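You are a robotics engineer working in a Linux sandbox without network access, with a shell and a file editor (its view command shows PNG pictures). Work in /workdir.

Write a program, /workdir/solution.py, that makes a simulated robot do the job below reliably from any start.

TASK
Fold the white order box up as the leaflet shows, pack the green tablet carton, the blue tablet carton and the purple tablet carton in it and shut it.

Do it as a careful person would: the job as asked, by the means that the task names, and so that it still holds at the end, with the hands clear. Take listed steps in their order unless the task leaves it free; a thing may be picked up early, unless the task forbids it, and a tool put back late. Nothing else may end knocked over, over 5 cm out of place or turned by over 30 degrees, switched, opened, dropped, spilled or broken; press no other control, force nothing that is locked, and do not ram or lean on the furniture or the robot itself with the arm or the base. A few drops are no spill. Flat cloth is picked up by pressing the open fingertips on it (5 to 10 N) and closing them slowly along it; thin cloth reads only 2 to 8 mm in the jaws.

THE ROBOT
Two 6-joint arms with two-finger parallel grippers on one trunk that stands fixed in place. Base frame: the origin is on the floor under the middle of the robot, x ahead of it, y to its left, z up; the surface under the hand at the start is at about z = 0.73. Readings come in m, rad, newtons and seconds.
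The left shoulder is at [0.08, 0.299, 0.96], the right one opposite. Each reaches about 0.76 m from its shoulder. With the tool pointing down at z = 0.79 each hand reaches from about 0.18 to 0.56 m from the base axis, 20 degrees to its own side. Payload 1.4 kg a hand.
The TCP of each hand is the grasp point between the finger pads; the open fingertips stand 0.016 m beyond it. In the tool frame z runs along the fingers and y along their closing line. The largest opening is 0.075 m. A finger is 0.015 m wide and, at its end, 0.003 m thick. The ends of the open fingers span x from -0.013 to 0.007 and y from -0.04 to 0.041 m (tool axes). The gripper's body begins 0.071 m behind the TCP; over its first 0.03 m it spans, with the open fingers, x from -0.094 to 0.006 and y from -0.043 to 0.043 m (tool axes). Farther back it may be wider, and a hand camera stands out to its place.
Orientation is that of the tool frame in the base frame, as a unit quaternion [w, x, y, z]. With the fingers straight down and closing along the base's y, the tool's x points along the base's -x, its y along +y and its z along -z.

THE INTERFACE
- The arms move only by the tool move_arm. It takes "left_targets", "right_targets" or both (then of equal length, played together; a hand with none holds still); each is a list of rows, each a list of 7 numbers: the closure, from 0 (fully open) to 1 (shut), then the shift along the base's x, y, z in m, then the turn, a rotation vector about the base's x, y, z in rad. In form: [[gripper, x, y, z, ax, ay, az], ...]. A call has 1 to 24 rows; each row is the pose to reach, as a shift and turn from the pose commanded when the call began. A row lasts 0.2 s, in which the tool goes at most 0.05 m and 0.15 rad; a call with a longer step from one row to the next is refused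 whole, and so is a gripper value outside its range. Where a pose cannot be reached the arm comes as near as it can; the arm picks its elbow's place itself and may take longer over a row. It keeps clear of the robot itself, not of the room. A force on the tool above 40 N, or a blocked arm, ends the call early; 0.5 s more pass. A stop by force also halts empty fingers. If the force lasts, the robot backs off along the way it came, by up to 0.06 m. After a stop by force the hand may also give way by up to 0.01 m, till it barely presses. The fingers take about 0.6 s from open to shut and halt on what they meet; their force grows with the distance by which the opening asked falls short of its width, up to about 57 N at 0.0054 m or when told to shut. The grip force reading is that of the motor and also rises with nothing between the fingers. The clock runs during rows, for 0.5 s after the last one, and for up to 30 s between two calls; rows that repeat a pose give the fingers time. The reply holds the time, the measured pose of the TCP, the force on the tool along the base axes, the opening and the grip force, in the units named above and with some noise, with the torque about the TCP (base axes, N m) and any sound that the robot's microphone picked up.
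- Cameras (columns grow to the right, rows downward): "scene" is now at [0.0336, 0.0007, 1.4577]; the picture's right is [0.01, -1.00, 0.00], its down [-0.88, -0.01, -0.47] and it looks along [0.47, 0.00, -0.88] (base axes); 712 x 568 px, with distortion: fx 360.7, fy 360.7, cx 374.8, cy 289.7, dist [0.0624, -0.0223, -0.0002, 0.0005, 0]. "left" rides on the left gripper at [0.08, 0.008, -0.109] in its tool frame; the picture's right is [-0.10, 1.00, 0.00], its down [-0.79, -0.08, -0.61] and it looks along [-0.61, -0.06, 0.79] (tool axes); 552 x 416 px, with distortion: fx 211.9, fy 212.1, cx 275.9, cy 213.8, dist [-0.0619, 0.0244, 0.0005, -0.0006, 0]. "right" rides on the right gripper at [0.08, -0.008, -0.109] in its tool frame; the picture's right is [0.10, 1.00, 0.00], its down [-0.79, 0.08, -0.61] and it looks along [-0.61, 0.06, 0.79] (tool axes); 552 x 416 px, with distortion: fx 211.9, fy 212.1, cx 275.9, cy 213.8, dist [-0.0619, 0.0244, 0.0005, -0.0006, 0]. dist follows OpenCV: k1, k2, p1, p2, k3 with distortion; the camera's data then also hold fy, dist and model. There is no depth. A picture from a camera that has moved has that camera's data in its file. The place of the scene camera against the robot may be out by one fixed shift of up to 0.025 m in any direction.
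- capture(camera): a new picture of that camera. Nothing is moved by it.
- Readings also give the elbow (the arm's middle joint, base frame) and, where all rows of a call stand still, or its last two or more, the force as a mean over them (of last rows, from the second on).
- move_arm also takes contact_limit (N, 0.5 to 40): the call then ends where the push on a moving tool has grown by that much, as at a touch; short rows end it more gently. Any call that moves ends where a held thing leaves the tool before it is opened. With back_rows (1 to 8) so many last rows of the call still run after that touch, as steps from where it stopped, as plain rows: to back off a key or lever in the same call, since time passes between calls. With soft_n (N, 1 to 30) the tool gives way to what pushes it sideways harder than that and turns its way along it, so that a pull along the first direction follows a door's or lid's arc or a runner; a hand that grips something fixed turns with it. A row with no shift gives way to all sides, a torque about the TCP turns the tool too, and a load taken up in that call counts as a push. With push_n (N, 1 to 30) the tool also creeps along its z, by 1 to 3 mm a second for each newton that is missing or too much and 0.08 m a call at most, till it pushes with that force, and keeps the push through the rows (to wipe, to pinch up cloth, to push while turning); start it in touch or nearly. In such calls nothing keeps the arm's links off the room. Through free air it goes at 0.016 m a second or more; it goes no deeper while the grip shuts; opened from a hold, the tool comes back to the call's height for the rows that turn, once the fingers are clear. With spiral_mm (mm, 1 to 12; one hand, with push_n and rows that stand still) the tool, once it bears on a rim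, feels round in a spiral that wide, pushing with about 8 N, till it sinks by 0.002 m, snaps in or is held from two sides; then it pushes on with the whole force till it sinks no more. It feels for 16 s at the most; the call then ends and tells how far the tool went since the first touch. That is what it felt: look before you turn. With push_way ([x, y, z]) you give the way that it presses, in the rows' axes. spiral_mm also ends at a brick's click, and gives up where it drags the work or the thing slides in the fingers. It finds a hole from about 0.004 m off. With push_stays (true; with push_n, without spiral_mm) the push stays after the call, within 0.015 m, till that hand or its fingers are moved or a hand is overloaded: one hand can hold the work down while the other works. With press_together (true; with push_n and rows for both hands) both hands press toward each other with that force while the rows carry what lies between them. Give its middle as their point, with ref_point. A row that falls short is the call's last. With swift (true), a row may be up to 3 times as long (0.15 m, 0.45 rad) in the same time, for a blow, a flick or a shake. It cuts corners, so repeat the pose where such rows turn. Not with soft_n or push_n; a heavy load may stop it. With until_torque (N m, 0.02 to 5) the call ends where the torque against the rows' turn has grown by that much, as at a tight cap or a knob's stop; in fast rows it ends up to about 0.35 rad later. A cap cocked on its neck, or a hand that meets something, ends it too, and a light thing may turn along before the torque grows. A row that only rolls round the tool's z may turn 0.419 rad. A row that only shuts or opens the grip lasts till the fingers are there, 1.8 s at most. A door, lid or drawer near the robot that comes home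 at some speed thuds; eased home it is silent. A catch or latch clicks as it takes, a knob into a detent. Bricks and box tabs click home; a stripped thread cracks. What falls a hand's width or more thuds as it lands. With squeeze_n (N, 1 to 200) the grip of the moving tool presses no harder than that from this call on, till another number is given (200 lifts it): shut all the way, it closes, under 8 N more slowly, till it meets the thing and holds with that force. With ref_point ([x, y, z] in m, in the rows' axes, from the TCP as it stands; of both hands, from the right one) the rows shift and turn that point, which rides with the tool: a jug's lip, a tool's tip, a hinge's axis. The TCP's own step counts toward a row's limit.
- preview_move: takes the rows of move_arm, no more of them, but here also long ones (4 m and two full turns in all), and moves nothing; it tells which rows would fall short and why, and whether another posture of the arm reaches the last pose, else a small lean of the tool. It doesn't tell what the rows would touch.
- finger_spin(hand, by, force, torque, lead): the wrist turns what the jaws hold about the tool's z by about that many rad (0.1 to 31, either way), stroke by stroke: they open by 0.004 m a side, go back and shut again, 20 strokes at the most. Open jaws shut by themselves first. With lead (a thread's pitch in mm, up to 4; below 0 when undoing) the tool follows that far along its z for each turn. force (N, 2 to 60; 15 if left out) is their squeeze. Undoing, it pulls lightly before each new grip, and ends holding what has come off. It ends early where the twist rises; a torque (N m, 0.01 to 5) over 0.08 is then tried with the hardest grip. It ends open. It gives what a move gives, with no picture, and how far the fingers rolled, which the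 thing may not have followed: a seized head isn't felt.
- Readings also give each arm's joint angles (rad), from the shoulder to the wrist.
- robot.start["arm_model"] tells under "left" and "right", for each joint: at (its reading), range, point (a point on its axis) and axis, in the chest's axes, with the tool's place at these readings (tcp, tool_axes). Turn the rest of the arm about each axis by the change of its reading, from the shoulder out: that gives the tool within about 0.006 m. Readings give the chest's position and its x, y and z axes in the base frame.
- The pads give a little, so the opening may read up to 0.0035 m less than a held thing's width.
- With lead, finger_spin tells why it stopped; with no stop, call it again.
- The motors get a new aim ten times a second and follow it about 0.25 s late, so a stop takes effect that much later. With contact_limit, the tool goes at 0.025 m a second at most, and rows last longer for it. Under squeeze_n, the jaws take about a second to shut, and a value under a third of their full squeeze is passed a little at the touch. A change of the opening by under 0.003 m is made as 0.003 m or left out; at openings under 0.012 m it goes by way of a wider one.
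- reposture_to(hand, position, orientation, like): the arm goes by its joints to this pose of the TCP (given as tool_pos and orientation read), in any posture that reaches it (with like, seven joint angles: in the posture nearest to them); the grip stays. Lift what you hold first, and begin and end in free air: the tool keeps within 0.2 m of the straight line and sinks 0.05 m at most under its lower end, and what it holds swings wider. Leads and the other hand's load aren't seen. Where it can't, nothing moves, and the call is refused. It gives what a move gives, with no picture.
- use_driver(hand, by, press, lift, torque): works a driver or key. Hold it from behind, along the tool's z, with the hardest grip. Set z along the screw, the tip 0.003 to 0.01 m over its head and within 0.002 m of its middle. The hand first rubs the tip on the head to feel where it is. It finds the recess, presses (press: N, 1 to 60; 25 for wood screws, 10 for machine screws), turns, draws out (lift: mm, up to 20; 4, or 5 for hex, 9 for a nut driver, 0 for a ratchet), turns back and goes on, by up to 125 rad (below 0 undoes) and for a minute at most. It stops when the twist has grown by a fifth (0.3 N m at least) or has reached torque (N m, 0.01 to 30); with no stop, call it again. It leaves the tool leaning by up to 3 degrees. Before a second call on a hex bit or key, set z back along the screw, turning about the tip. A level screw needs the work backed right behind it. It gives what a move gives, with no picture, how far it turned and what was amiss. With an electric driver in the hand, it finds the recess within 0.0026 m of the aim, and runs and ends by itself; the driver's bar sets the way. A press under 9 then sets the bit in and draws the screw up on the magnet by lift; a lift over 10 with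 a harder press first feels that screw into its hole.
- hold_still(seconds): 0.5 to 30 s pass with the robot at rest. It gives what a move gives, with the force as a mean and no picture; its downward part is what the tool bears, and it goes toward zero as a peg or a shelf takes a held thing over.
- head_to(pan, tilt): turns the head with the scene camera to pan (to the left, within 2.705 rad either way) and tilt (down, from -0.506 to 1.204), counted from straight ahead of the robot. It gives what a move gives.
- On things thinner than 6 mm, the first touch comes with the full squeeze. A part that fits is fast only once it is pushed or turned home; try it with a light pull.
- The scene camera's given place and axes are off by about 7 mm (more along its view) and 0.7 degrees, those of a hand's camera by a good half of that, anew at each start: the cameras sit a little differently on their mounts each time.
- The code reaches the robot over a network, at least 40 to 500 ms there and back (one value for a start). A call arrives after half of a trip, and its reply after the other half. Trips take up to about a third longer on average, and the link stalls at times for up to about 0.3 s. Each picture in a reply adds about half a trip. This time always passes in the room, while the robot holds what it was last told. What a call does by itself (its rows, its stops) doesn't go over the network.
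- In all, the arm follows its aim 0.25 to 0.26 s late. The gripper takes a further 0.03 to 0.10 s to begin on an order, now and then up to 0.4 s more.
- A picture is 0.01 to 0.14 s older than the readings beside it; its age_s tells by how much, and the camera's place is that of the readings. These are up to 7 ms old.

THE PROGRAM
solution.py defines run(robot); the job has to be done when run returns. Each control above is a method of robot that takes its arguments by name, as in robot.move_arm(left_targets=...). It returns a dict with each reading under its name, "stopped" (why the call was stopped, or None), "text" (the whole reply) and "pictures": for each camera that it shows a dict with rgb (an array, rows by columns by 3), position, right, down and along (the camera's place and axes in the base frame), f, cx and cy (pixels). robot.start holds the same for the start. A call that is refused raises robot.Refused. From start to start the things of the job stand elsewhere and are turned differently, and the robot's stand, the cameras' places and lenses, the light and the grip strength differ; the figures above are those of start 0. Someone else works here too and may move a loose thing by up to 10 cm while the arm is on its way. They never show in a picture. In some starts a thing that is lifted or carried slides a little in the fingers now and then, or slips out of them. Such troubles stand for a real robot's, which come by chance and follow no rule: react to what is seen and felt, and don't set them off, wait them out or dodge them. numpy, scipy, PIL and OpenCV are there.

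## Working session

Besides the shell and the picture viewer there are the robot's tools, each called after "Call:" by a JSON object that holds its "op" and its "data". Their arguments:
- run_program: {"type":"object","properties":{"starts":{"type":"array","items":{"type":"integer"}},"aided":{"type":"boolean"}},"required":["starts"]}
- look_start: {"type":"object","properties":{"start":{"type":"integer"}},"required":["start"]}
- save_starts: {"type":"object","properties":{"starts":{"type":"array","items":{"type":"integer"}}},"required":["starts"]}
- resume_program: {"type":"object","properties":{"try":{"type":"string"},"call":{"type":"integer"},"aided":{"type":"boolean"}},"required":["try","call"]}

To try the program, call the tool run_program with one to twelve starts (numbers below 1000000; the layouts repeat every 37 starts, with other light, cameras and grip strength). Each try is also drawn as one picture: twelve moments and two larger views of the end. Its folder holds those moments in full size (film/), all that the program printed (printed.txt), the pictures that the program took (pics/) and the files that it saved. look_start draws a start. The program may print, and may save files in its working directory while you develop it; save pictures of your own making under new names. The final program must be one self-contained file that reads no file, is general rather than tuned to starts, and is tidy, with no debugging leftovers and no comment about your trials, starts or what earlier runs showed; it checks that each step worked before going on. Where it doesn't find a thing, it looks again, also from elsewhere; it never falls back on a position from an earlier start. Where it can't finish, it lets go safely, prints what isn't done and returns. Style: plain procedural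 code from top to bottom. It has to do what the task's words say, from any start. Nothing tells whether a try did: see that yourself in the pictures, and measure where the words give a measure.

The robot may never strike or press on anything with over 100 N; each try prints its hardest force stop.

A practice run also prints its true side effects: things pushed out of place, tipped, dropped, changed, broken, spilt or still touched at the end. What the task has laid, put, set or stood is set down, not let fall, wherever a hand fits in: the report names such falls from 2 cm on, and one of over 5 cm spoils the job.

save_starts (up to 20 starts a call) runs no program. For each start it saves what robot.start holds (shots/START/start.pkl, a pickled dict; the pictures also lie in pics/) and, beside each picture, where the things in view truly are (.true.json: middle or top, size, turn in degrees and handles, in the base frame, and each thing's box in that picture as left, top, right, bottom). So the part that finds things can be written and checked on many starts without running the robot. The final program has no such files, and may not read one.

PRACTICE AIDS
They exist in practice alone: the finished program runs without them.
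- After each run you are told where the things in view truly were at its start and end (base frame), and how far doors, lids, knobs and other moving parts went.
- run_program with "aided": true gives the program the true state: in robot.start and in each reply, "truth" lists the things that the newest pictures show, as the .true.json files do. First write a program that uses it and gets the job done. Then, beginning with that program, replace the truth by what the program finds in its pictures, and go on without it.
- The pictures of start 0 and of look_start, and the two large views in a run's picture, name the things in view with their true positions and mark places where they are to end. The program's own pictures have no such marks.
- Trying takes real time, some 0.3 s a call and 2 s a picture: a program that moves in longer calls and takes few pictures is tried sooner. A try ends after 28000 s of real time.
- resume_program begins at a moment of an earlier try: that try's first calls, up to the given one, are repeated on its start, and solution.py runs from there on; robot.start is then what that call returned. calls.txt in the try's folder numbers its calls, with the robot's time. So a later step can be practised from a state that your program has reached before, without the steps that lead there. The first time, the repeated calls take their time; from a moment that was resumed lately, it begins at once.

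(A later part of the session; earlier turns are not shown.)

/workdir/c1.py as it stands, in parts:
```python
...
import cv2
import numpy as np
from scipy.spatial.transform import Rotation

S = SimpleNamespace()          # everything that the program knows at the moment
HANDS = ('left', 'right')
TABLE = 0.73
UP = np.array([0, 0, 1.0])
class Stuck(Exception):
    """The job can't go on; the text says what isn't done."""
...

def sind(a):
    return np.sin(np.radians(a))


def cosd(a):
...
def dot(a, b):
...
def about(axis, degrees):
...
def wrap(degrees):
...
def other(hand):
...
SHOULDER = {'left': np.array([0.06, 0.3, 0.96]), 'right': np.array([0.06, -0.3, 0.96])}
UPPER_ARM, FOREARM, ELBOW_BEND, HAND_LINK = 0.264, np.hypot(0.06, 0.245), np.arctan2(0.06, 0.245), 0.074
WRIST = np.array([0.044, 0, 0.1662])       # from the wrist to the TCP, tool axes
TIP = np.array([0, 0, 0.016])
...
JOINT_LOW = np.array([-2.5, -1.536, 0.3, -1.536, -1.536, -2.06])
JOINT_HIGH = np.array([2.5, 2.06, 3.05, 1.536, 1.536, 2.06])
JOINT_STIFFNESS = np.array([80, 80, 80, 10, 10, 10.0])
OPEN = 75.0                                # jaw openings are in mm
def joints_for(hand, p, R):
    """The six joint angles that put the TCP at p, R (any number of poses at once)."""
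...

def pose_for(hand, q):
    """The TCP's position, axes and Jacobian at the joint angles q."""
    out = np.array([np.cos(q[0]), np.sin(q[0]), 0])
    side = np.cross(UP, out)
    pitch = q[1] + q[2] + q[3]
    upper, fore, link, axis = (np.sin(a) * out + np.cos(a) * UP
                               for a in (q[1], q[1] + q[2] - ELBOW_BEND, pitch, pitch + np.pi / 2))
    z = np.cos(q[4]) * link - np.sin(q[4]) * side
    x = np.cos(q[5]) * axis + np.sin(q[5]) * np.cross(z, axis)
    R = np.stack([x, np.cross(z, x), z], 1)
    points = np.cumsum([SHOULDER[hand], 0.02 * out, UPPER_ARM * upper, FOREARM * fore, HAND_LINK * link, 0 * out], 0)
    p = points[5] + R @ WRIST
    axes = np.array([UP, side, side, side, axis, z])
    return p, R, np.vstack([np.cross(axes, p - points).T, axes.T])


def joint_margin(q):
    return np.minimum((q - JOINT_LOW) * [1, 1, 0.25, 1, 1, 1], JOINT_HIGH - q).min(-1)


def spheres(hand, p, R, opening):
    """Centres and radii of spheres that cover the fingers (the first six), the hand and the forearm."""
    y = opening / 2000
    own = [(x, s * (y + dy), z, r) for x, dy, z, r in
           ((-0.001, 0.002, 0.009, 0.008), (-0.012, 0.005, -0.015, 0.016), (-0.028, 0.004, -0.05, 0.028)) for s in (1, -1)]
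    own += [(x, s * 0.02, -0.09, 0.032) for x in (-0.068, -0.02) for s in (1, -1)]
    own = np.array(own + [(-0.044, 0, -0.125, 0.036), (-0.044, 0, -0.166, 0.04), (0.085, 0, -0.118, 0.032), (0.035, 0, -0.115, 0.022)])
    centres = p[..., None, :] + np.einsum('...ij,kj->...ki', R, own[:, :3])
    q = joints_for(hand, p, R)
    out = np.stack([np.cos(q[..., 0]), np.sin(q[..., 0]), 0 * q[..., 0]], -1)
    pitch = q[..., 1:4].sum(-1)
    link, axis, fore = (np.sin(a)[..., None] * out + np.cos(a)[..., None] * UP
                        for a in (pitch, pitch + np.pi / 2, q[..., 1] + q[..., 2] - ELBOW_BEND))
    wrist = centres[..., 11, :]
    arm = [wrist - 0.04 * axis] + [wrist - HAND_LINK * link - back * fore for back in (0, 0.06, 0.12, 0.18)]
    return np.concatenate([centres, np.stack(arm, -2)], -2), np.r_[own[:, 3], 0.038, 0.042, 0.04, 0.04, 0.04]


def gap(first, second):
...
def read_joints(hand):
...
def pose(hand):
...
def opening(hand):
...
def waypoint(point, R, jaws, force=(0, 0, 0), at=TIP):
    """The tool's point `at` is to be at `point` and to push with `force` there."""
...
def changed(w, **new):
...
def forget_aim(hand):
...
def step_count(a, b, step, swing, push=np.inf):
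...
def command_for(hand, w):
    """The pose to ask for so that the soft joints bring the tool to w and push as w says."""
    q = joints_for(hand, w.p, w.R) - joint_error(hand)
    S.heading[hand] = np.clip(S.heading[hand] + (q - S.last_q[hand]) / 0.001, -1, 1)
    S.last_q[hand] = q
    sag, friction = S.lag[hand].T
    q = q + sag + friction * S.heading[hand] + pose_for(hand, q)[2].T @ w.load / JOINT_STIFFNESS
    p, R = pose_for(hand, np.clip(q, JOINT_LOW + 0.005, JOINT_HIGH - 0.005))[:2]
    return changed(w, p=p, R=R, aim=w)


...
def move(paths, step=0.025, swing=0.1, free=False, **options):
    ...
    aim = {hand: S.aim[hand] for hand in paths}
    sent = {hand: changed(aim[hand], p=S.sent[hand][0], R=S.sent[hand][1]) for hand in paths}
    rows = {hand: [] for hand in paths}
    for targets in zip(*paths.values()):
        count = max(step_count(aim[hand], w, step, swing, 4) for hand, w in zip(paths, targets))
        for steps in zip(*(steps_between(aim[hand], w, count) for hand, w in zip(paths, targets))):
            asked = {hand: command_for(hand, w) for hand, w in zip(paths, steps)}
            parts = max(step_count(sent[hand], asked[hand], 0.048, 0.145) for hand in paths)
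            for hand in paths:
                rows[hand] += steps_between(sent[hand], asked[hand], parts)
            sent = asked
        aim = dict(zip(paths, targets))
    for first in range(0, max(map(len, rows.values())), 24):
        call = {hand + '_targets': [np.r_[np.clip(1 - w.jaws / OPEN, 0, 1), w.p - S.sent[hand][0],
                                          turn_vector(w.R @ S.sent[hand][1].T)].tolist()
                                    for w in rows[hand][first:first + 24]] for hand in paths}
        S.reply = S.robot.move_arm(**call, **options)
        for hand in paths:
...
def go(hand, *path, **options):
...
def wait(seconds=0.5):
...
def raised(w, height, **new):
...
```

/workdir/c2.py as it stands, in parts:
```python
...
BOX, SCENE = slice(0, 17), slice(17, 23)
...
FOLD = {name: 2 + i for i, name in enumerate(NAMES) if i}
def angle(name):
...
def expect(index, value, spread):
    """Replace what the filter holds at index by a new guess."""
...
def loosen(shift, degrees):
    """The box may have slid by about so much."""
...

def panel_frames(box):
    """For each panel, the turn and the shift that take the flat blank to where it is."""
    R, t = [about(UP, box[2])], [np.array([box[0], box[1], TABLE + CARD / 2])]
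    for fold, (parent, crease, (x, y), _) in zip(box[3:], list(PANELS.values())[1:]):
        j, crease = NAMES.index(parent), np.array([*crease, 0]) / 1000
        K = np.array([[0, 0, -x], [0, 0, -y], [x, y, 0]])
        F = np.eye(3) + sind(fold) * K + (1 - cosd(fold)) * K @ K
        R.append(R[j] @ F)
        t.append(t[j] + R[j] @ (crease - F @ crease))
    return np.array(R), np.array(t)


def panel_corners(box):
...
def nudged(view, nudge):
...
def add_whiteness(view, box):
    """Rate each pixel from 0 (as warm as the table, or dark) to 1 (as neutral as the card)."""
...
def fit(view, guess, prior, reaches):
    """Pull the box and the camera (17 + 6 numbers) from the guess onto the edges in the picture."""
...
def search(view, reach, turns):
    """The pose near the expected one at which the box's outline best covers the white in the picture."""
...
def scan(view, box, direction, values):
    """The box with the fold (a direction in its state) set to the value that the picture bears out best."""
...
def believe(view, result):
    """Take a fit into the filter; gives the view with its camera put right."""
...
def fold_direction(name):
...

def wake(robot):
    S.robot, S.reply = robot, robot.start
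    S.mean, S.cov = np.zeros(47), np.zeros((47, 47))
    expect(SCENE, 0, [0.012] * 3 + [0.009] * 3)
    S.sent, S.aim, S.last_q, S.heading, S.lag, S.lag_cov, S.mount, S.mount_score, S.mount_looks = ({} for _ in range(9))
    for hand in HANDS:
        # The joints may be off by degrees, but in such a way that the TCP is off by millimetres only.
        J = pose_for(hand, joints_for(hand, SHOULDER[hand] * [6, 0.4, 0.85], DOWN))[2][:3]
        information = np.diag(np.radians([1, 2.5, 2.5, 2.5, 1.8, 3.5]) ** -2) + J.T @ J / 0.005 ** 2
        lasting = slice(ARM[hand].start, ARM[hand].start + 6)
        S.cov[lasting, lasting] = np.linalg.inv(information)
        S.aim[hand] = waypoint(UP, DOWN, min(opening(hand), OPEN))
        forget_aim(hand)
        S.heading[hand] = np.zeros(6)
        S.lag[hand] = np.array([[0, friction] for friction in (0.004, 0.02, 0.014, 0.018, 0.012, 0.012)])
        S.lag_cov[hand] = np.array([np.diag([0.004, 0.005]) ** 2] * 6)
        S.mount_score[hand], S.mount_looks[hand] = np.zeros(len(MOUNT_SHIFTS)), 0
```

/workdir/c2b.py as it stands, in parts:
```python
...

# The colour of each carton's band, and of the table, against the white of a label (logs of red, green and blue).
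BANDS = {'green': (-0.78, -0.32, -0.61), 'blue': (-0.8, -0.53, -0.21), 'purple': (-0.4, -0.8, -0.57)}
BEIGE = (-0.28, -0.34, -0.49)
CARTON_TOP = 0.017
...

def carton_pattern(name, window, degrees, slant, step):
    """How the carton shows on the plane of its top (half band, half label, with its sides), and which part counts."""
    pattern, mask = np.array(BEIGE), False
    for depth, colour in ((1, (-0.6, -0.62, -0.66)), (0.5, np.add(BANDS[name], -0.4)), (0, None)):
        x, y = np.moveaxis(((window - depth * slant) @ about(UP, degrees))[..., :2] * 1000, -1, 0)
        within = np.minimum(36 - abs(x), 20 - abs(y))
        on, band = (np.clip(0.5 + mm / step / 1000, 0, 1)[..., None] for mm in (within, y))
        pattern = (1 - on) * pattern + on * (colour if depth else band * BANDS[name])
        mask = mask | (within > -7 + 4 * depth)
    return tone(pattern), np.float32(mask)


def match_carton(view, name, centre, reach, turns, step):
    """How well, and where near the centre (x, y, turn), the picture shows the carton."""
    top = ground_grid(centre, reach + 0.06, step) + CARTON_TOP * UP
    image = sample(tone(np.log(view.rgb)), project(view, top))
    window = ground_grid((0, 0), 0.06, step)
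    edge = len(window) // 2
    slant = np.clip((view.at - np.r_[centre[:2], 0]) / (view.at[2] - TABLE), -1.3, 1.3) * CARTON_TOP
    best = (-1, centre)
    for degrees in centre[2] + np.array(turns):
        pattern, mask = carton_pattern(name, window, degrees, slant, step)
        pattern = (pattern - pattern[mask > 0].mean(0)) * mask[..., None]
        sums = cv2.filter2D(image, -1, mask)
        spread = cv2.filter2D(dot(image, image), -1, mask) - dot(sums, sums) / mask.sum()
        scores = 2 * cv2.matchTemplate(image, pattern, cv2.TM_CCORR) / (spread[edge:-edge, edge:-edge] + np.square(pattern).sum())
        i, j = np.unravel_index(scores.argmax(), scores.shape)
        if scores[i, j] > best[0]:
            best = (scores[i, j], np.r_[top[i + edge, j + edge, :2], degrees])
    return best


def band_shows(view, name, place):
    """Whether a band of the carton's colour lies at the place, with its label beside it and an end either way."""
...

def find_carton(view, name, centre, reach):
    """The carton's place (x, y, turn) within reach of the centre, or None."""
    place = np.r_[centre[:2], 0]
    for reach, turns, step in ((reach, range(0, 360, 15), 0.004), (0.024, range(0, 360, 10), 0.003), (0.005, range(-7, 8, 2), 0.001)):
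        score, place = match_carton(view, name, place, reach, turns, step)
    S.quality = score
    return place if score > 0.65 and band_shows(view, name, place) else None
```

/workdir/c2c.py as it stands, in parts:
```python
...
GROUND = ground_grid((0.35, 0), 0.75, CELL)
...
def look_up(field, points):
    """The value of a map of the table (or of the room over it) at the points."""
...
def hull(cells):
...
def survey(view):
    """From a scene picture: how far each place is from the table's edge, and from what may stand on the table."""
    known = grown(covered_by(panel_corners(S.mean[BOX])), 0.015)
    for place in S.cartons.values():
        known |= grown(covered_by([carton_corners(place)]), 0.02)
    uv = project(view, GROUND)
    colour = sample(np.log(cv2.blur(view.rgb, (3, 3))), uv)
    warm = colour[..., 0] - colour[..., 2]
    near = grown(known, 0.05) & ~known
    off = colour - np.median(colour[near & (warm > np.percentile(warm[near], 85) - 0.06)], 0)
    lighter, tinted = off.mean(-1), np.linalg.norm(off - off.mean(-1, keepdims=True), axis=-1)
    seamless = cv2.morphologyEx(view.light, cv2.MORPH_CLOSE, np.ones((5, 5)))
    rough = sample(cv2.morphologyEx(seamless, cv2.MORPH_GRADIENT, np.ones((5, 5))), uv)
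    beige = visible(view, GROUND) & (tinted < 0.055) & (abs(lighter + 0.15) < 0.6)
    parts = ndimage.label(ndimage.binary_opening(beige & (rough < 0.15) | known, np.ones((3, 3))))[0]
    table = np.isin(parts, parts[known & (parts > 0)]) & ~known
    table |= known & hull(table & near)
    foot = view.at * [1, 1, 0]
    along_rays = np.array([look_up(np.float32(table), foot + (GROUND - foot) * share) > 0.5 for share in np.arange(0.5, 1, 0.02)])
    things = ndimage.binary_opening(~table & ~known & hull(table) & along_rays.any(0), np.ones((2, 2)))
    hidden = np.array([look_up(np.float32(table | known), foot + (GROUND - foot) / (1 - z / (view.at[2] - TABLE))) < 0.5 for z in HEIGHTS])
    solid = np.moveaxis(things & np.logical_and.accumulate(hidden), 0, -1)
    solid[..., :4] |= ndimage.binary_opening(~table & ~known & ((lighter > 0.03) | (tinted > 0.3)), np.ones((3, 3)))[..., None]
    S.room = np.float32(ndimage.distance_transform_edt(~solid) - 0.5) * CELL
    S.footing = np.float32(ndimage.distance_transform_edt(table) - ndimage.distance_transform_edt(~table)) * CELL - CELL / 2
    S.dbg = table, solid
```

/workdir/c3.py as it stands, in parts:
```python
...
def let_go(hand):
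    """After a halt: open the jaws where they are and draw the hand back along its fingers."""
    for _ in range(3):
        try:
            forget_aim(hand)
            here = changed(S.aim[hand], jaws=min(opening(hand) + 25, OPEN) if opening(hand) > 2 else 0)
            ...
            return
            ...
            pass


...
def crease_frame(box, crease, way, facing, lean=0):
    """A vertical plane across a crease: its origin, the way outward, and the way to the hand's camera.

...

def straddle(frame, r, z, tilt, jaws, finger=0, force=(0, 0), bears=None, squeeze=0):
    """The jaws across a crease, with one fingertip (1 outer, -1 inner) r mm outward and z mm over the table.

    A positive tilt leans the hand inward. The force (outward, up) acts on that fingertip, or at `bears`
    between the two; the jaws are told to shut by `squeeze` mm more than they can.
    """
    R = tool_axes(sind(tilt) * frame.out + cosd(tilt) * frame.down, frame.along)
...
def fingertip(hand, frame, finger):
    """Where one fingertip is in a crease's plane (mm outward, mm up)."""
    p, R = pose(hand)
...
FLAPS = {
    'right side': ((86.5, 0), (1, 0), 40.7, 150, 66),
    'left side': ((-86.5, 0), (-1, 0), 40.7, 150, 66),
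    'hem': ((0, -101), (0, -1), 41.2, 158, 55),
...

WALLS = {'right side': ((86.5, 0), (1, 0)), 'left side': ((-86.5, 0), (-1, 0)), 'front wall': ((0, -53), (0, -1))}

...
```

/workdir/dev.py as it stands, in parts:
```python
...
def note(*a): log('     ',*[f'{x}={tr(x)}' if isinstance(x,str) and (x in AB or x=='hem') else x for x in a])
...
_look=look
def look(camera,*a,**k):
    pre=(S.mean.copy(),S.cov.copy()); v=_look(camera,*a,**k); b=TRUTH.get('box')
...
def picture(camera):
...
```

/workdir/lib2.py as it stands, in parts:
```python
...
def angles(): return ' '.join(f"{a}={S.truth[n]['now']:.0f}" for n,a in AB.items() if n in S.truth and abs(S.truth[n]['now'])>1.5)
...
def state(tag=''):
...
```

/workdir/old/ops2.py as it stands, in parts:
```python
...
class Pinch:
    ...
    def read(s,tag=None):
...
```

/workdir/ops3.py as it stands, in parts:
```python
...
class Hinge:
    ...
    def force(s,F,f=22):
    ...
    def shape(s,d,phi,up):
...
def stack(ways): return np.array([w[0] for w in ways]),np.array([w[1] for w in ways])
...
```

```bash
cd /workdir && mkdir -p old/v1 && cp c1.py c2.py c3.py c2b.py c2c.py dev.py mock.py mk.py old/v1/ && python3 - <<'E'
s=open('c1.py').read()
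s=s.replace("import numpy as np\nfrom scipy.spatial","import numpy as np\nfrom scipy import ndimage, sparse\nfrom scipy.sparse.csgraph import dijkstra\nfrom scipy.spatial")
s=s.replace('''def sind(a):''','''class Moved(Exception):
    """A thing isn't where it was, so the plan has to be made anew."""


def sind(a):''')
a=s.index("def pose_for"); b=s.index("def joint_margin")
s=s[:a]+'''def pose_for(hand, q):
    """The TCP's position, axes and Jacobian at the joint angles q."""
    q = np.moveaxis(q, -1, 0)[..., None]
    out = np.concatenate([np.cos(q[0]), np.sin(q[0]), 0 * q[0]], -1)
    side = np.cross(UP, out)
    pitch = q[1] + q[2] + q[3]
    upper, fore, link, axis = (np.sin(a) * out + np.cos(a) * UP
                               for a in (q[1], q[1] + q[2] - ELBOW_BEND, pitch, pitch + np.pi / 2))
    z = np.cos(q[4]) * link - np.sin(q[4]) * side
    x = np.cos(q[5]) * axis + np.sin(q[5]) * np.cross(z, axis)
    R = np.stack([x, np.cross(z, x), z], -1)
    points = SHOULDER[hand] + np.cumsum([0 * out, 0.02 * out, UPPER_ARM * upper, FOREARM * fore, HAND_LINK * link, 0 * out], 0)
    p = points[5] + R @ WRIST
    axes = np.array([UP + 0 * out, side, side, side, axis, z])
    return p, R, np.moveaxis(np.concatenate([np.cross(axes, p - points), axes], -1), 0, -1)


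def give(hand, q, load):
    """How far the soft joints yield when the tool pushes with the load (force and torque)."""
    return (load[..., None] * pose_for(hand, q)[2]).sum(-2) / JOINT_STIFFNESS


'''+s[b:]
s=s.replace("pose_for(hand, q)[2].T @ w.load / JOINT_STIFFNESS","give(hand, q, w.load)")
s=s.replace("def spheres(hand, p, R, opening):","def spheres(hand, p, R, jaws=OPEN):").replace("y = opening / 2000","y = jaws / 2000")
s=s.replace('''        for hand in paths:
            last = rows''','''        S.clicks += S.reply['text'].count('click')
        for hand in paths:
            last = rows''')
open('c1.py','w').write(s)

s=open('c2.py').read()
a=s.index("def look(camera"); b=s.index("def wake")
s=s[:a]+'''def look(view, unsure=None, reach=0.12, turns=range(-40, 41, 4)):
    """Update the box from a picture; `unsure` names folds with the range in which each may lie.

    Gives the view, or None if the box isn't seen within reach of where it was expected.
    """
    add_whiteness(view, S.mean[BOX])
    loosen(0.0005, 0.2)
    S.cov[3:17, 3:17] += np.diag(S.mean[3:17] > 3) * 0.7 ** 2
    prior = view.link @ S.cov @ view.link.T
    result = max((fit(view, guess, prior, (12, 8, 4, 3, 2)) for guess in (S.mean[BOX], search(view, 0.03, range(-12, 13, 3)))),
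                 key=lambda r: r.score)
    elsewhere = search(view, reach, turns)
    if apart(elsewhere, result.state) > 0.015:
        wide = np.diag(np.r_[0.1, 0.1, 30, np.zeros(20)]) ** 2
        moved = fit(view, elsewhere, prior + wide, (12, 8, 4, 3, 2))
        if moved.quality > 0.5 and moved.score > 1.15 * result.score + 5:
            loosen(0.1, 30)
            result = moved
    for name, (low, high) in (unsure or {}).items():
        direction = fold_direction(name)
        box = scan(nudged(view, result.state[17:]), result.state[BOX], direction, np.arange(low, high + 1, 3))
        for index in np.flatnonzero(direction):
            expect(index, box[index], 10)
        result = fit(view, np.r_[box, result.state[17:]], view.link @ S.cov @ view.link.T, (6, 4, 3, 2))
    S.quality = result.quality  #dev
    return believe(view, result) if result.quality > 0.5 else None


'''
s=s.replace('''def panel_frames(box):''','''def apart(first, second):
    """How far two places (x, y, turn) differ, a turn counting as its way at 0.1 m."""
    return np.hypot(np.linalg.norm(first[:2] - second[:2]), 0.1 * np.radians(wrap(first[2] - second[2])))


def on_box(box, x, y, z):
    """The point that lies x, y mm from the middle of the box's floor and z mm over the table."""
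    return np.array([box[0], box[1], TABLE]) + about(UP, box[2]) @ np.array([x, y, z]) / 1000


def panel_frames(box):''')
open('c2.py','w').write(s)

s=open('c2b.py').read()
s=s.replace("# The colour of each carton's band, and of the table, against the white of a label (logs of red, green and blue).","# The colours of the cartons' bands, the table and the card against the white of a label (logs of red, green and blue).")
s=s.replace("BEIGE = (-0.28, -0.34, -0.49)","BEIGE, CARD_WHITE = (-0.28, -0.34, -0.49), (-0.2, -0.2, -0.24)")
s=s.replace("def carton_pattern(name, window, degrees, slant, step):","def carton_pattern(name, ground, window, degrees, slant, step):").replace("np.array(BEIGE), False","np.array(ground), False")
s=s.replace("carton_pattern(name, window, degrees, slant, step)\n        pattern = (","carton_pattern(name, ground, window, degrees, slant, step)\n        pattern = (")
s=s.replace("    best = (-1, centre)\n","    ground = CARD_WHITE if reach < 0.05 and over_box(centre) else BEIGE\n    best = (-1, centre)\n")
s=s.replace("def match_carton",'''def in_box_frame(place):
    """A place (x, y, turn) as seen from the box, in mm and degrees."""
    return np.r_[(place[:2] - S.mean[:2]) @ about(UP, S.mean[2])[:2, :2] * 1000, wrap(place[2] - S.mean[2])]


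def over_box(place):
    x, y, _ = in_box_frame(place)
    return abs(x) < 90 and -100 < y < 200


def match_carton''')
a=s.index("def find_carton")
s=s[:a]+'''def find_carton(view, name, place, reach, swing=180):
    """The carton's place (x, y, turn) within a reach and a swing of the given one, or None."""
    for reach, swing, degrees, step in ((reach, swing, 15, 0.004), (0.024, swing, 10, 0.003), (0.005, 7, 2, 0.001)):
        score, place = match_carton(view, name, place, reach, range(-swing, swing + 1, degrees), step)
    S.quality = score  #dev
    return place if score > (0.65 if reach > 0.05 else 0.5) and band_shows(view, name, place) else None


'''
s=s.replace("    for reach, swing, degrees, step in ((reach","    least = 0.65 if reach > 0.05 else 0.5\n    for reach, swing, degrees, step in ((reach").replace("score > (0.65 if reach > 0.05 else 0.5) and","score > least and")
t=open('c2c.py').read()
t=t.replace("    table |= known & hull(table & near)\n","    table = ndimage.binary_closing(table | known & hull(table & near), np.ones((2, 2)))\n")
t=t.replace("    S.dbg = table, solid\n","    S.dbg = table, solid.sum(-1)  #dev\n")
t=t.replace("((lighter > 0.03) | (tinted > 0.3))","((lighter > 0.03) | (tinted > 0.3)) & (GROUND[..., 0] > 0.25)")
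t+='''def carton_distance(points):
    """How far the points are from the nearest carton that lies on the table."""
    distance = np.full(points.shape[:-1], 1.0)
    for place in S.cartons.values():
        beyond = abs((points - on_box(place, 0, 0, 0)) @ about(UP, place[2])) - [0.036, 0.02, CARTON_TOP]
        distance = np.minimum(distance, np.linalg.norm(np.maximum(beyond, 0), axis=-1) + np.minimum(beyond[..., :2].max(-1), 0))
    return distance


'''
open('c3.py','w').write(s+t)
E
rm c2b.py c2c.py
cat > c4.py <<'E'
# ---------------------------------------------------------------- getting about

ORIGIN = np.zeros(3)
REST = {hand: np.array([1.25 * s, -0.1, 1.85, 1.3, 0, 0]) for hand, s in zip(HANDS, (1, -1))}
ENOUGH, AMPLE = 0.1, 0.24         # comfort, counted like a joint's distance from its limit in rad


def tool_axes(z, x):
    x = x - z * dot(x, z)[..., None]
    x = x / np.linalg.norm(x, axis=-1, keepdims=True)
    return np.stack([x, np.cross(z, x), z], -1)


def from_plate(centres, radii):
    """How far spheres keep from the plate that the arms stand on."""
    return (np.stack([centres[..., 0] - 0.17, centres[..., 2] - 0.89, abs(centres[..., 1]) - 0.44]) - radii).max(0)


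def comfort(hand, p, R, load):
    """The least room that the joints and the arm have along each of many paths (rows of poses)."""
    q = joints_for(hand, p, R)
    least = joint_margin(q).min(-1)
    rows = least > 0.05
    p, R, q, load = p[rows], R[rows], q[rows], np.broadcast_to(load, q.shape)[rows]
    centres, radii = spheres(hand, p, R, 60)
    room = np.minimum(from_plate(centres, radii), look_up(S.room, centres) - radii - 0.012)
    room = np.minimum(room, 2 * (carton_distance(centres) - radii)).min(-1)
    footing = look_up(S.footing, centres[..., :2, :]).min(-1) + (load[..., 2] > -5)
    least[rows] = np.minimum(least[rows], ENOUGH + np.minimum(5 * np.minimum(room, footing), joint_margin(q + give(hand, q, load))).min(-1))
    return least


def ease(paths, places):
    """The comfort of the hands' paths, laid out round the origin, when moved to each of the places (x, y, turn)."""
    places = np.reshape(places, (-1, 3))
    T = about(UP, places[:, 2])[:, None]
    least = np.full(len(places), 1.0)
    for hand, path in paths.items():
        rows = least > 0.05
        p, R, load = (np.array([getattr(w, part) for w in path]) for part in ('p', 'R', 'load'))
        p = (T[rows] @ p[..., None])[..., 0] + places[rows, None] * [1, 1, 0]
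        load = (T[rows, None] @ load.reshape(-1, 2, 3, 1)).reshape(*p.shape[:2], 6)
        least[rows] = np.minimum(least[rows], comfort(hand, p, T[rows] @ R, load))
    return least


def box_points(box):
    """Points all over the box's panels."""
    corners = panel_corners(box)
    return np.vstack([c.mean(0) + (np.vstack([c, (c + np.roll(c, 1, 0)) / 2]) - c.mean(0)) * share for c in corners for share in (1, 0.5)])


def joint_route(hand, *stops):
    """The TCP's poses on the way through the stops, which are joint angles."""
    q = np.vstack([np.linspace(a, b, 2 + int(abs(b - a).max() / 0.13))[1:] for a, b in zip(stops, stops[1:])])
    return pose_for(hand, np.vstack([stops[0], q]))[:2]


def travel(hand, goal):
    """Bring a free hand to the goal by the lowest route that keeps clear of everything."""
    def lifted(w, height):
        w = raised(w, max(0, height - (w.p + w.R @ TIP)[2]))
        nearer = w.p + np.outer(np.arange(0, 0.3, 0.02), (SHOULDER[hand] - w.p) * [1, 1, 0])
        q = joints_for(hand, nearer, w.R[None])
        return np.clip(q[np.argmax(np.minimum(joint_margin(q), 0.1))], JOINT_LOW + 0.06, JOINT_HIGH - 0.06)

    def room_on(route):
        centres, radii = spheres(hand, *route)
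        box = box_points(S.mean[BOX])
        return min((look_up(S.room, centres) - radii).min(), from_plate(centres, radii).min() + 0.02,
                   gap((centres, radii), spheres(other(hand), *pose(other(hand)))).min(),
                   gap((centres, radii), (box, np.zeros(len(box)))).min(), 0.025)

    if step_count(S.aim[hand], goal, 0.04, 0.3) > 1:
        ends = [(lifted(S.aim[hand], height), lifted(goal, height)) for height in (0.82, 0.86, 0.9, 0.94)]
        routes = [joint_route(hand, a, b) for a, b in ends]
        routes += [joint_route(hand, a, np.r_[a[0], REST[hand][1:]], np.r_[b[0], REST[hand][1:]], b) for a, b in ends[::2]]
        rooms = np.array([room_on(route) for route in routes])
        path = [changed(raised(goal, 0), p=p, R=R) for p, R in zip(*routes[np.argmax(rooms > rooms.max() - 0.004)])]
        if rooms.max() < 0.01: note('tight travel', hand, rooms.round(3))  #dev
        go(hand, changed(path[0], jaws=S.aim[hand].jaws), *path[1:], goal, step=0.04, swing=0.14, free=True, squeeze_n=200)
    else:
        go(hand, goal, free=True, squeeze_n=200)


def at_rest(hand):
    return abs(read_joints(hand) - REST[hand]).max() < 0.25


def rest(*hands):
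    for hand in hands:
        if not at_rest(hand):
            travel(hand, waypoint(*pose_for(hand, REST[hand])[:2], OPEN, at=ORIGIN))


def let_go(hand):
    """After a halt: open the jaws where they are and draw the hand back along its fingers."""
    for _ in range(3):
        try:
            forget_aim(hand)
            here = changed(S.aim[hand], jaws=min(opening(hand) + 25, OPEN) if opening(hand) > 1.5 else 0)
            go(hand, here, here, changed(here, p=here.p + 0.015 * UP - 0.035 * here.R[:, 2]), squeeze_n=200)
            return
        except Halted:
            pass


def let_go_of_all():
    for hand in sorted(HANDS, key=lambda hand: abs(S.aim[hand].load[2])):
        if not at_rest(hand):
            let_go(hand)
    loosen(0.01, 3)


def side_views():
    """Pictures of the table from the scene camera and then from the hands, one after the other."""
    rest(*HANDS)
    yield picture('scene')
    for hand in HANDS:
        for share in (1, 0.3, -0.4):
            travel(hand, waypoint(*pose_for(hand, REST[hand] * [share, 1, 1, 1, 1, 1])[:2], OPEN, at=ORIGIN))
            yield picture(hand)
        rest(hand)


def find_box():
    """Look for the box all over the table."""
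    for view in side_views():
        expect(slice(0, 3), [0.4, 0, S.mean[2]], [0.3, 0.3, 180])
        view = look(view, reach=0.25, turns=range(-180, 180, 4))
        if view:
            return view
    raise Stuck("the box can't be seen")


def see_box(hand, unsure=None):
    if not look(picture(hand), unsure):
        find_box()
        raise Moved


def approach(hand, goal, unsure=None):
    """Bring a hand near the box and make sure that the box is still there."""
    before = S.mean[:3].copy()
    travel(hand, goal)
    see_box(hand, unsure)
    if apart(before, S.mean) > 0.03:
        raise Moved


def crease_frame(box, crease, way, facing):
    """A vertical plane across a crease: its origin, the way outward, and the way to the hand's camera."""
    out = about(UP, box[2]) @ np.array([*way, 0])
    return SimpleNamespace(origin=on_box(box, *crease, 0), out=out, along=facing * np.cross(UP, out))


def straddle(frame, r, z, tilt, jaws, finger=0, force=(0, 0), bears=None, squeeze=0):
    """The jaws across a crease, with one fingertip (1 outer, -1 inner) r mm outward and z mm over the table.

    A positive tilt leans the hand inward. The force (outward, up) acts on that fingertip, or at `bears`
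    between the two; the jaws are told to shut by `squeeze` mm more than they can.
    """
    R = tool_axes(sind(tilt) * frame.out - cosd(tilt) * UP, frame.along)
    half = R[:, 1] * np.sign(R[:, 1] @ frame.out) * jaws / 2000
    middle = frame.origin + (r * frame.out + z * UP) / 1000 - finger * half
    lever = (finger if bears is None else bears) * half
    return waypoint(middle + lever, R, jaws - squeeze, force[0] * frame.out + force[1] * UP, TIP + lever @ R)


def fingertip(hand, frame, finger):
    """Where one fingertip is in a crease's plane (mm outward, mm up)."""
    p, R = pose(hand)
    tip = p + R @ TIP + finger * R[:, 1] * np.sign(R[:, 1] @ frame.out) * opening(hand) / 2000 - frame.origin
    return np.array([tip @ frame.out, tip[2]]) * 1000


def grip(hand, w, force):
    """Shut the jaws at the waypoint and tell how far apart they stay."""
    go(hand, changed(w, jaws=0), squeeze_n=force)
    wait(1)
    note('grip', round(opening(hand), 1))  #dev
    return opening(hand)


# ---------------------------------------------------------------- dragging a thing with a fingertip

def leaning_axes(hand, points):
    """The hand's axes for pressing on the points; it leans the more the farther they are."""
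    back = (SHOULDER[hand] - points) * [1, 1, 0]
    far = np.linalg.norm(back, axis=-1, keepdims=True)
    lean = np.interp(far, (0.38, 0.53, 0.66), (0, 30, 50))
    return tool_axes(-sind(lean) * back / far - cosd(lean) * UP, np.cross(UP, back) * np.sign(SHOULDER[hand][1]))


def drag_ease(hand, points):
    R = leaning_axes(hand, points)[:, None].repeat(2, 1)
    return comfort(hand, points[:, None] + [[0, 0, 0], [0, 0, 0.06]] - R @ TIP, R, np.array([0, 0, -6.0, 0, 0, 0]))


def over_point(hand, point, height=0.07, jaws=OPEN):
    return waypoint(point + height * UP, leaning_axes(hand, point), jaws)


def drag(hand, points):
    """Press the shut fingers on the first point and draw what lies under them through the others."""
    go(hand, *[over_point(hand, points[0], 0.07, 0)] * 2, over_point(hand, points[0], 0.01, 0), free=True)
    ahead = np.gradient(points, axis=0)
    pulls = 3.5 * ahead / (np.linalg.norm(ahead, axis=1, keepdims=True) + 1e-9)
    path = [waypoint(point, leaning_axes(hand, point), 0, pull - 6 * UP) for point, pull in zip(points, pulls)]
    go(hand, over_point(hand, points[0], 0, 0), waypoint(points[0], path[0].R, 0, -6 * UP), *path,
       waypoint(points[-1], path[-1].R, 0, -6 * UP), step=0.01)
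    go(hand, over_point(hand, points[-1], 0, 0), over_point(hand, points[-1], 0.07, 0), over_point(hand, points[-1]))


# ---------------------------------------------------------------- bringing the box to where a job can be done

WALLS = {'right side': ((86.5, 0), (1, 0)), 'left side': ((-86.5, 0), (-1, 0)), 'front wall': ((0, -53), (0, -1))}
BALANCE = (0, 44, 3)       # the point by which the flat blank is dragged


def wall_grip(box, name, facing, z, jaws, r=0):
    return straddle(crease_frame(box, *WALLS[name], facing), r, z, 0, jaws)


def grip_outline(hand, name, facing):
    return {hand: [wall_grip(ORIGIN, name, facing, z, 45) for z in (17, 60)]}


def from_here(places):
    """A planned row of places, made to begin where the box truly is."""
    return places + np.linspace(1, 0, len(places))[:, None] * (S.mean[:3] - places[0])


def slide_box(hand, name, facing, places=None):
    """Take the box by a standing wall, which sets that wall upright, and slide it through the places."""
    lean, z = 20 * cosd(angle(name)), 24 if S.packed else 17
    approach(hand, wall_grip(S.mean[BOX], name, facing, 60, OPEN, lean))
    box = S.mean[:3].copy()
    places = [box] if places is None else from_here(places)
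    go(hand, wall_grip(box, name, facing, 60, 45, lean), wall_grip(box, name, facing, z, 45, lean), free=True)
    held = 1 < grip(hand, wall_grip(box, name, facing, z, 0), 40) < 14
    if held:
        box = places[-1]
        go(hand, *[wall_grip(place, name, facing, z + 1, 0) for place in places], wall_grip(box, name, facing, z, 0), step=0.015)
    go(hand, *[wall_grip(box, name, facing, z, 45, lean)] * 3, wall_grip(box, name, facing, 60, 45, lean),
       wall_grip(box, name, facing, 60, OPEN, lean), squeeze_n=200)
    expect(slice(0, 3), box, [0.006, 0.006, 3])
    if held and 'front' not in S.done:
        expect(FOLD[name], 82, 2)
        S.done.add('upright ' + name)
    see_box(hand)


def drag_box(hand, places):
    approach(hand, over_point(hand, on_box(places[0], *BALANCE)))
    drag(hand, np.array([on_box(place, *BALANCE) for place in from_here(places)]))
    expect(slice(0, 3), places[-1], [0.015, 0.015, 8])
    see_box(hand)


def spread_out(points, places):
    """Points given for the box at the origin, with the box at each of the places."""
    return points @ about(UP, -places[:, 2]) + places[:, None] * [1, 1, 0]


def lying_ease(places):
    """How well the box would lie at each place: on the table and clear of other things."""
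    points = box_points(np.r_[ORIGIN, S.mean[3:17]])
    points = spread_out(points[np.unique((points[:, :2] / 0.02).round(), axis=0, return_index=True)[1]], places)
    room = np.minimum(np.minimum(look_up(S.room, points), carton_distance(points)) - 0.01, points[..., 0] - 0.12).min(1)
    spine = spread_out(np.array([on_box(ORIGIN, 0, y, 0) for y in (0, 70, 150)]), places)
    return ENOUGH + 5 * np.minimum(room, (look_up(S.footing, spine) - [0.02, 0.02, -0.04]).min(1))


def way(job, action, arguments, paths, turn=None):
    """One way of doing a job: what to call, the hands' paths round the box, and about how the box has to be turned."""
    return SimpleNamespace(job=job, action=action, arguments=arguments, paths=paths, turn=turn)


def way_ease(way, places):
    value = np.zeros(len(places))
    rows = abs(wrap(places[:, 2] - way.turn)) < 35 if way.turn is not None else value == 0
    value[rows] = ease(way.paths, places[rows])
    return value


def lack(value):
    return np.where(value > ENOUGH, np.maximum(AMPLE - value, 0) / (AMPLE - ENOUGH), np.inf)


def first_leg(ways):
    """The first leg of the cheapest trip to a place where one of the ways is open.

    Gives how to hold the box and the places to lead it through, or None if it had best stay.
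    """
    axes = [at + 0.02 * np.arange(min(int((low - at) / 0.02), 0) - 1, max(int((high - at) / 0.02), 0) + 2)
            for at, low, high in zip(S.mean, (0.24, -0.3), (0.6, 0.3))]
    grid = np.stack(np.meshgrid(*axes, S.mean[2] + np.arange(0, 360, 15), indexing='ij'), -1)
    places, number = grid.reshape(-1, 3), np.arange(grid.size // 3).reshape(grid.shape[:3])
    start = abs(places - S.mean[:3]).sum(1).argmin()
    lying = lying_ease(places)
    lying += np.maximum(ENOUGH + 0.05 - lying[start], 0) * (np.linalg.norm((places - S.mean[:3])[:, :2], axis=1) < 0.09)
    allowed = np.intersect1d(np.flatnonzero(lying > ENOUGH), number[1:-1, 1:-1])

    holds = [(hand, name, facing) for hand in HANDS for name in WALLS if angle(name) > 50 and (name in S.done or 'front' in S.done)
             for facing in (1, -1)] + [(hand, None, None) for hand in HANDS if not S.packed]
    edges = []
    for layer, (hand, name, facing) in enumerate(holds, 1):
        cost = np.full(len(places), np.inf)
        value = (ease(grip_outline(hand, name, facing), places[allowed]) if name else
                 drag_ease(hand, spread_out(on_box(ORIGIN, *BALANCE)[None], places[allowed])[:, 0]))
        cost[allowed] = (0.4 if name else 1) * (1 + 2 * lack(value + 0.02) + 2 * lack(lying[allowed]))
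        held, offset = np.flatnonzero(cost < np.inf), layer * len(places)
        edges += [(held, held + offset, cost[held] + (14 if name else 30)), (held + offset, held, cost[held])]
        for step in np.argwhere(np.ones((3, 3, 3))) - 1:
            if step.any() and (name or not step[2]):
                beside = np.roll(number, step, (0, 1, 2)).ravel()[held]
                edges.append((held + offset, beside + offset, cost[beside] * np.linalg.norm(step)))
    source, target, cost = map(np.concatenate, zip(*edges))
    size = (len(holds) + 1) * len(places)
    graph = sparse.csr_matrix((cost[cost < np.inf], (source[cost < np.inf], target[cost < np.inf])), (size, size))
    cost, previous = dijkstra(graph, indices=start, return_predecessors=True)

    ends = np.flatnonzero(cost[:len(places)] < np.inf)
    lacks = {}
    for way in ways:
        lacks[way.job] = np.minimum(lacks.get(way.job, np.inf), lack(way_ease(way, places[ends])))
    lacks = np.array(list(lacks.values()))
    total = cost[ends] + 40 * lacks.min(0) + 8 * lack(lying[ends]) + np.minimum(40 * lacks, 22).sum(0) - np.minimum(40 * lacks.min(0), 22)
    if total.min() == np.inf:
        raise Stuck('there is no room for the ' + ways[0].job)
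    route = [ends[total.argmin()]]
    while route[0] != start:
        route.insert(0, previous[route[0]])
    note('plan', ways[0].job, round(total.min()), places[route[-1]].round(2), 'legs', sum(n < len(places) for n in route) - 1)  #dev
    if len(route) > 1:
        leg = places[np.array(route[1:[node < len(places) for node in route].index(True, 1)]) % len(places)]
        leg[:, 2] = np.unwrap(leg[:, 2], period=360)
        for _ in range(2):
            leg[1:-1] = (leg[:-2] + 2 * leg[1:-1] + leg[2:]) / 4
        return holds[route[1] // len(places) - 1], leg


def bring(ways):
    """Give the best of the ways if the box lies well for it; else move the box one leg on and raise Moved."""
    values = [way_ease(way, S.mean[None, :3])[0] for way in ways]
    leg = first_leg(ways) if max(values) < AMPLE - 0.05 else None
    if not leg:
        note('way', ways[np.argmax(values)].arguments, round(max(values), 2))  #dev
        return ways[np.argmax(values)]
    (hand, name, facing), places = leg
    note('leg', hand, name and name + '.', facing, places[-1].round(2))  #dev
    rest(other(hand))
    if name:
        slide_box(hand, name, facing, places)
    else:
        drag_box(hand, places)
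    raise Moved


def work_through(ways):
    """Do each of the jobs that the ways stand for, trying again until it is seen to be done."""
    for _ in range(10 + 6 * len({way.job for way in ways})):
        ways = [way for way in ways if way.job not in S.done]
        if not ways:
            return
        try:
            way = bring(ways)
            rest(*[hand for hand in HANDS if hand not in way.paths])
            if way.action(*way.arguments):
                S.done.add(way.job)
        except Moved:
            pass
        except Halted:
            let_go_of_all()
    raise Stuck('the ' + ways[0].job + " didn't stay folded")


E
```

```text
(no output)
```

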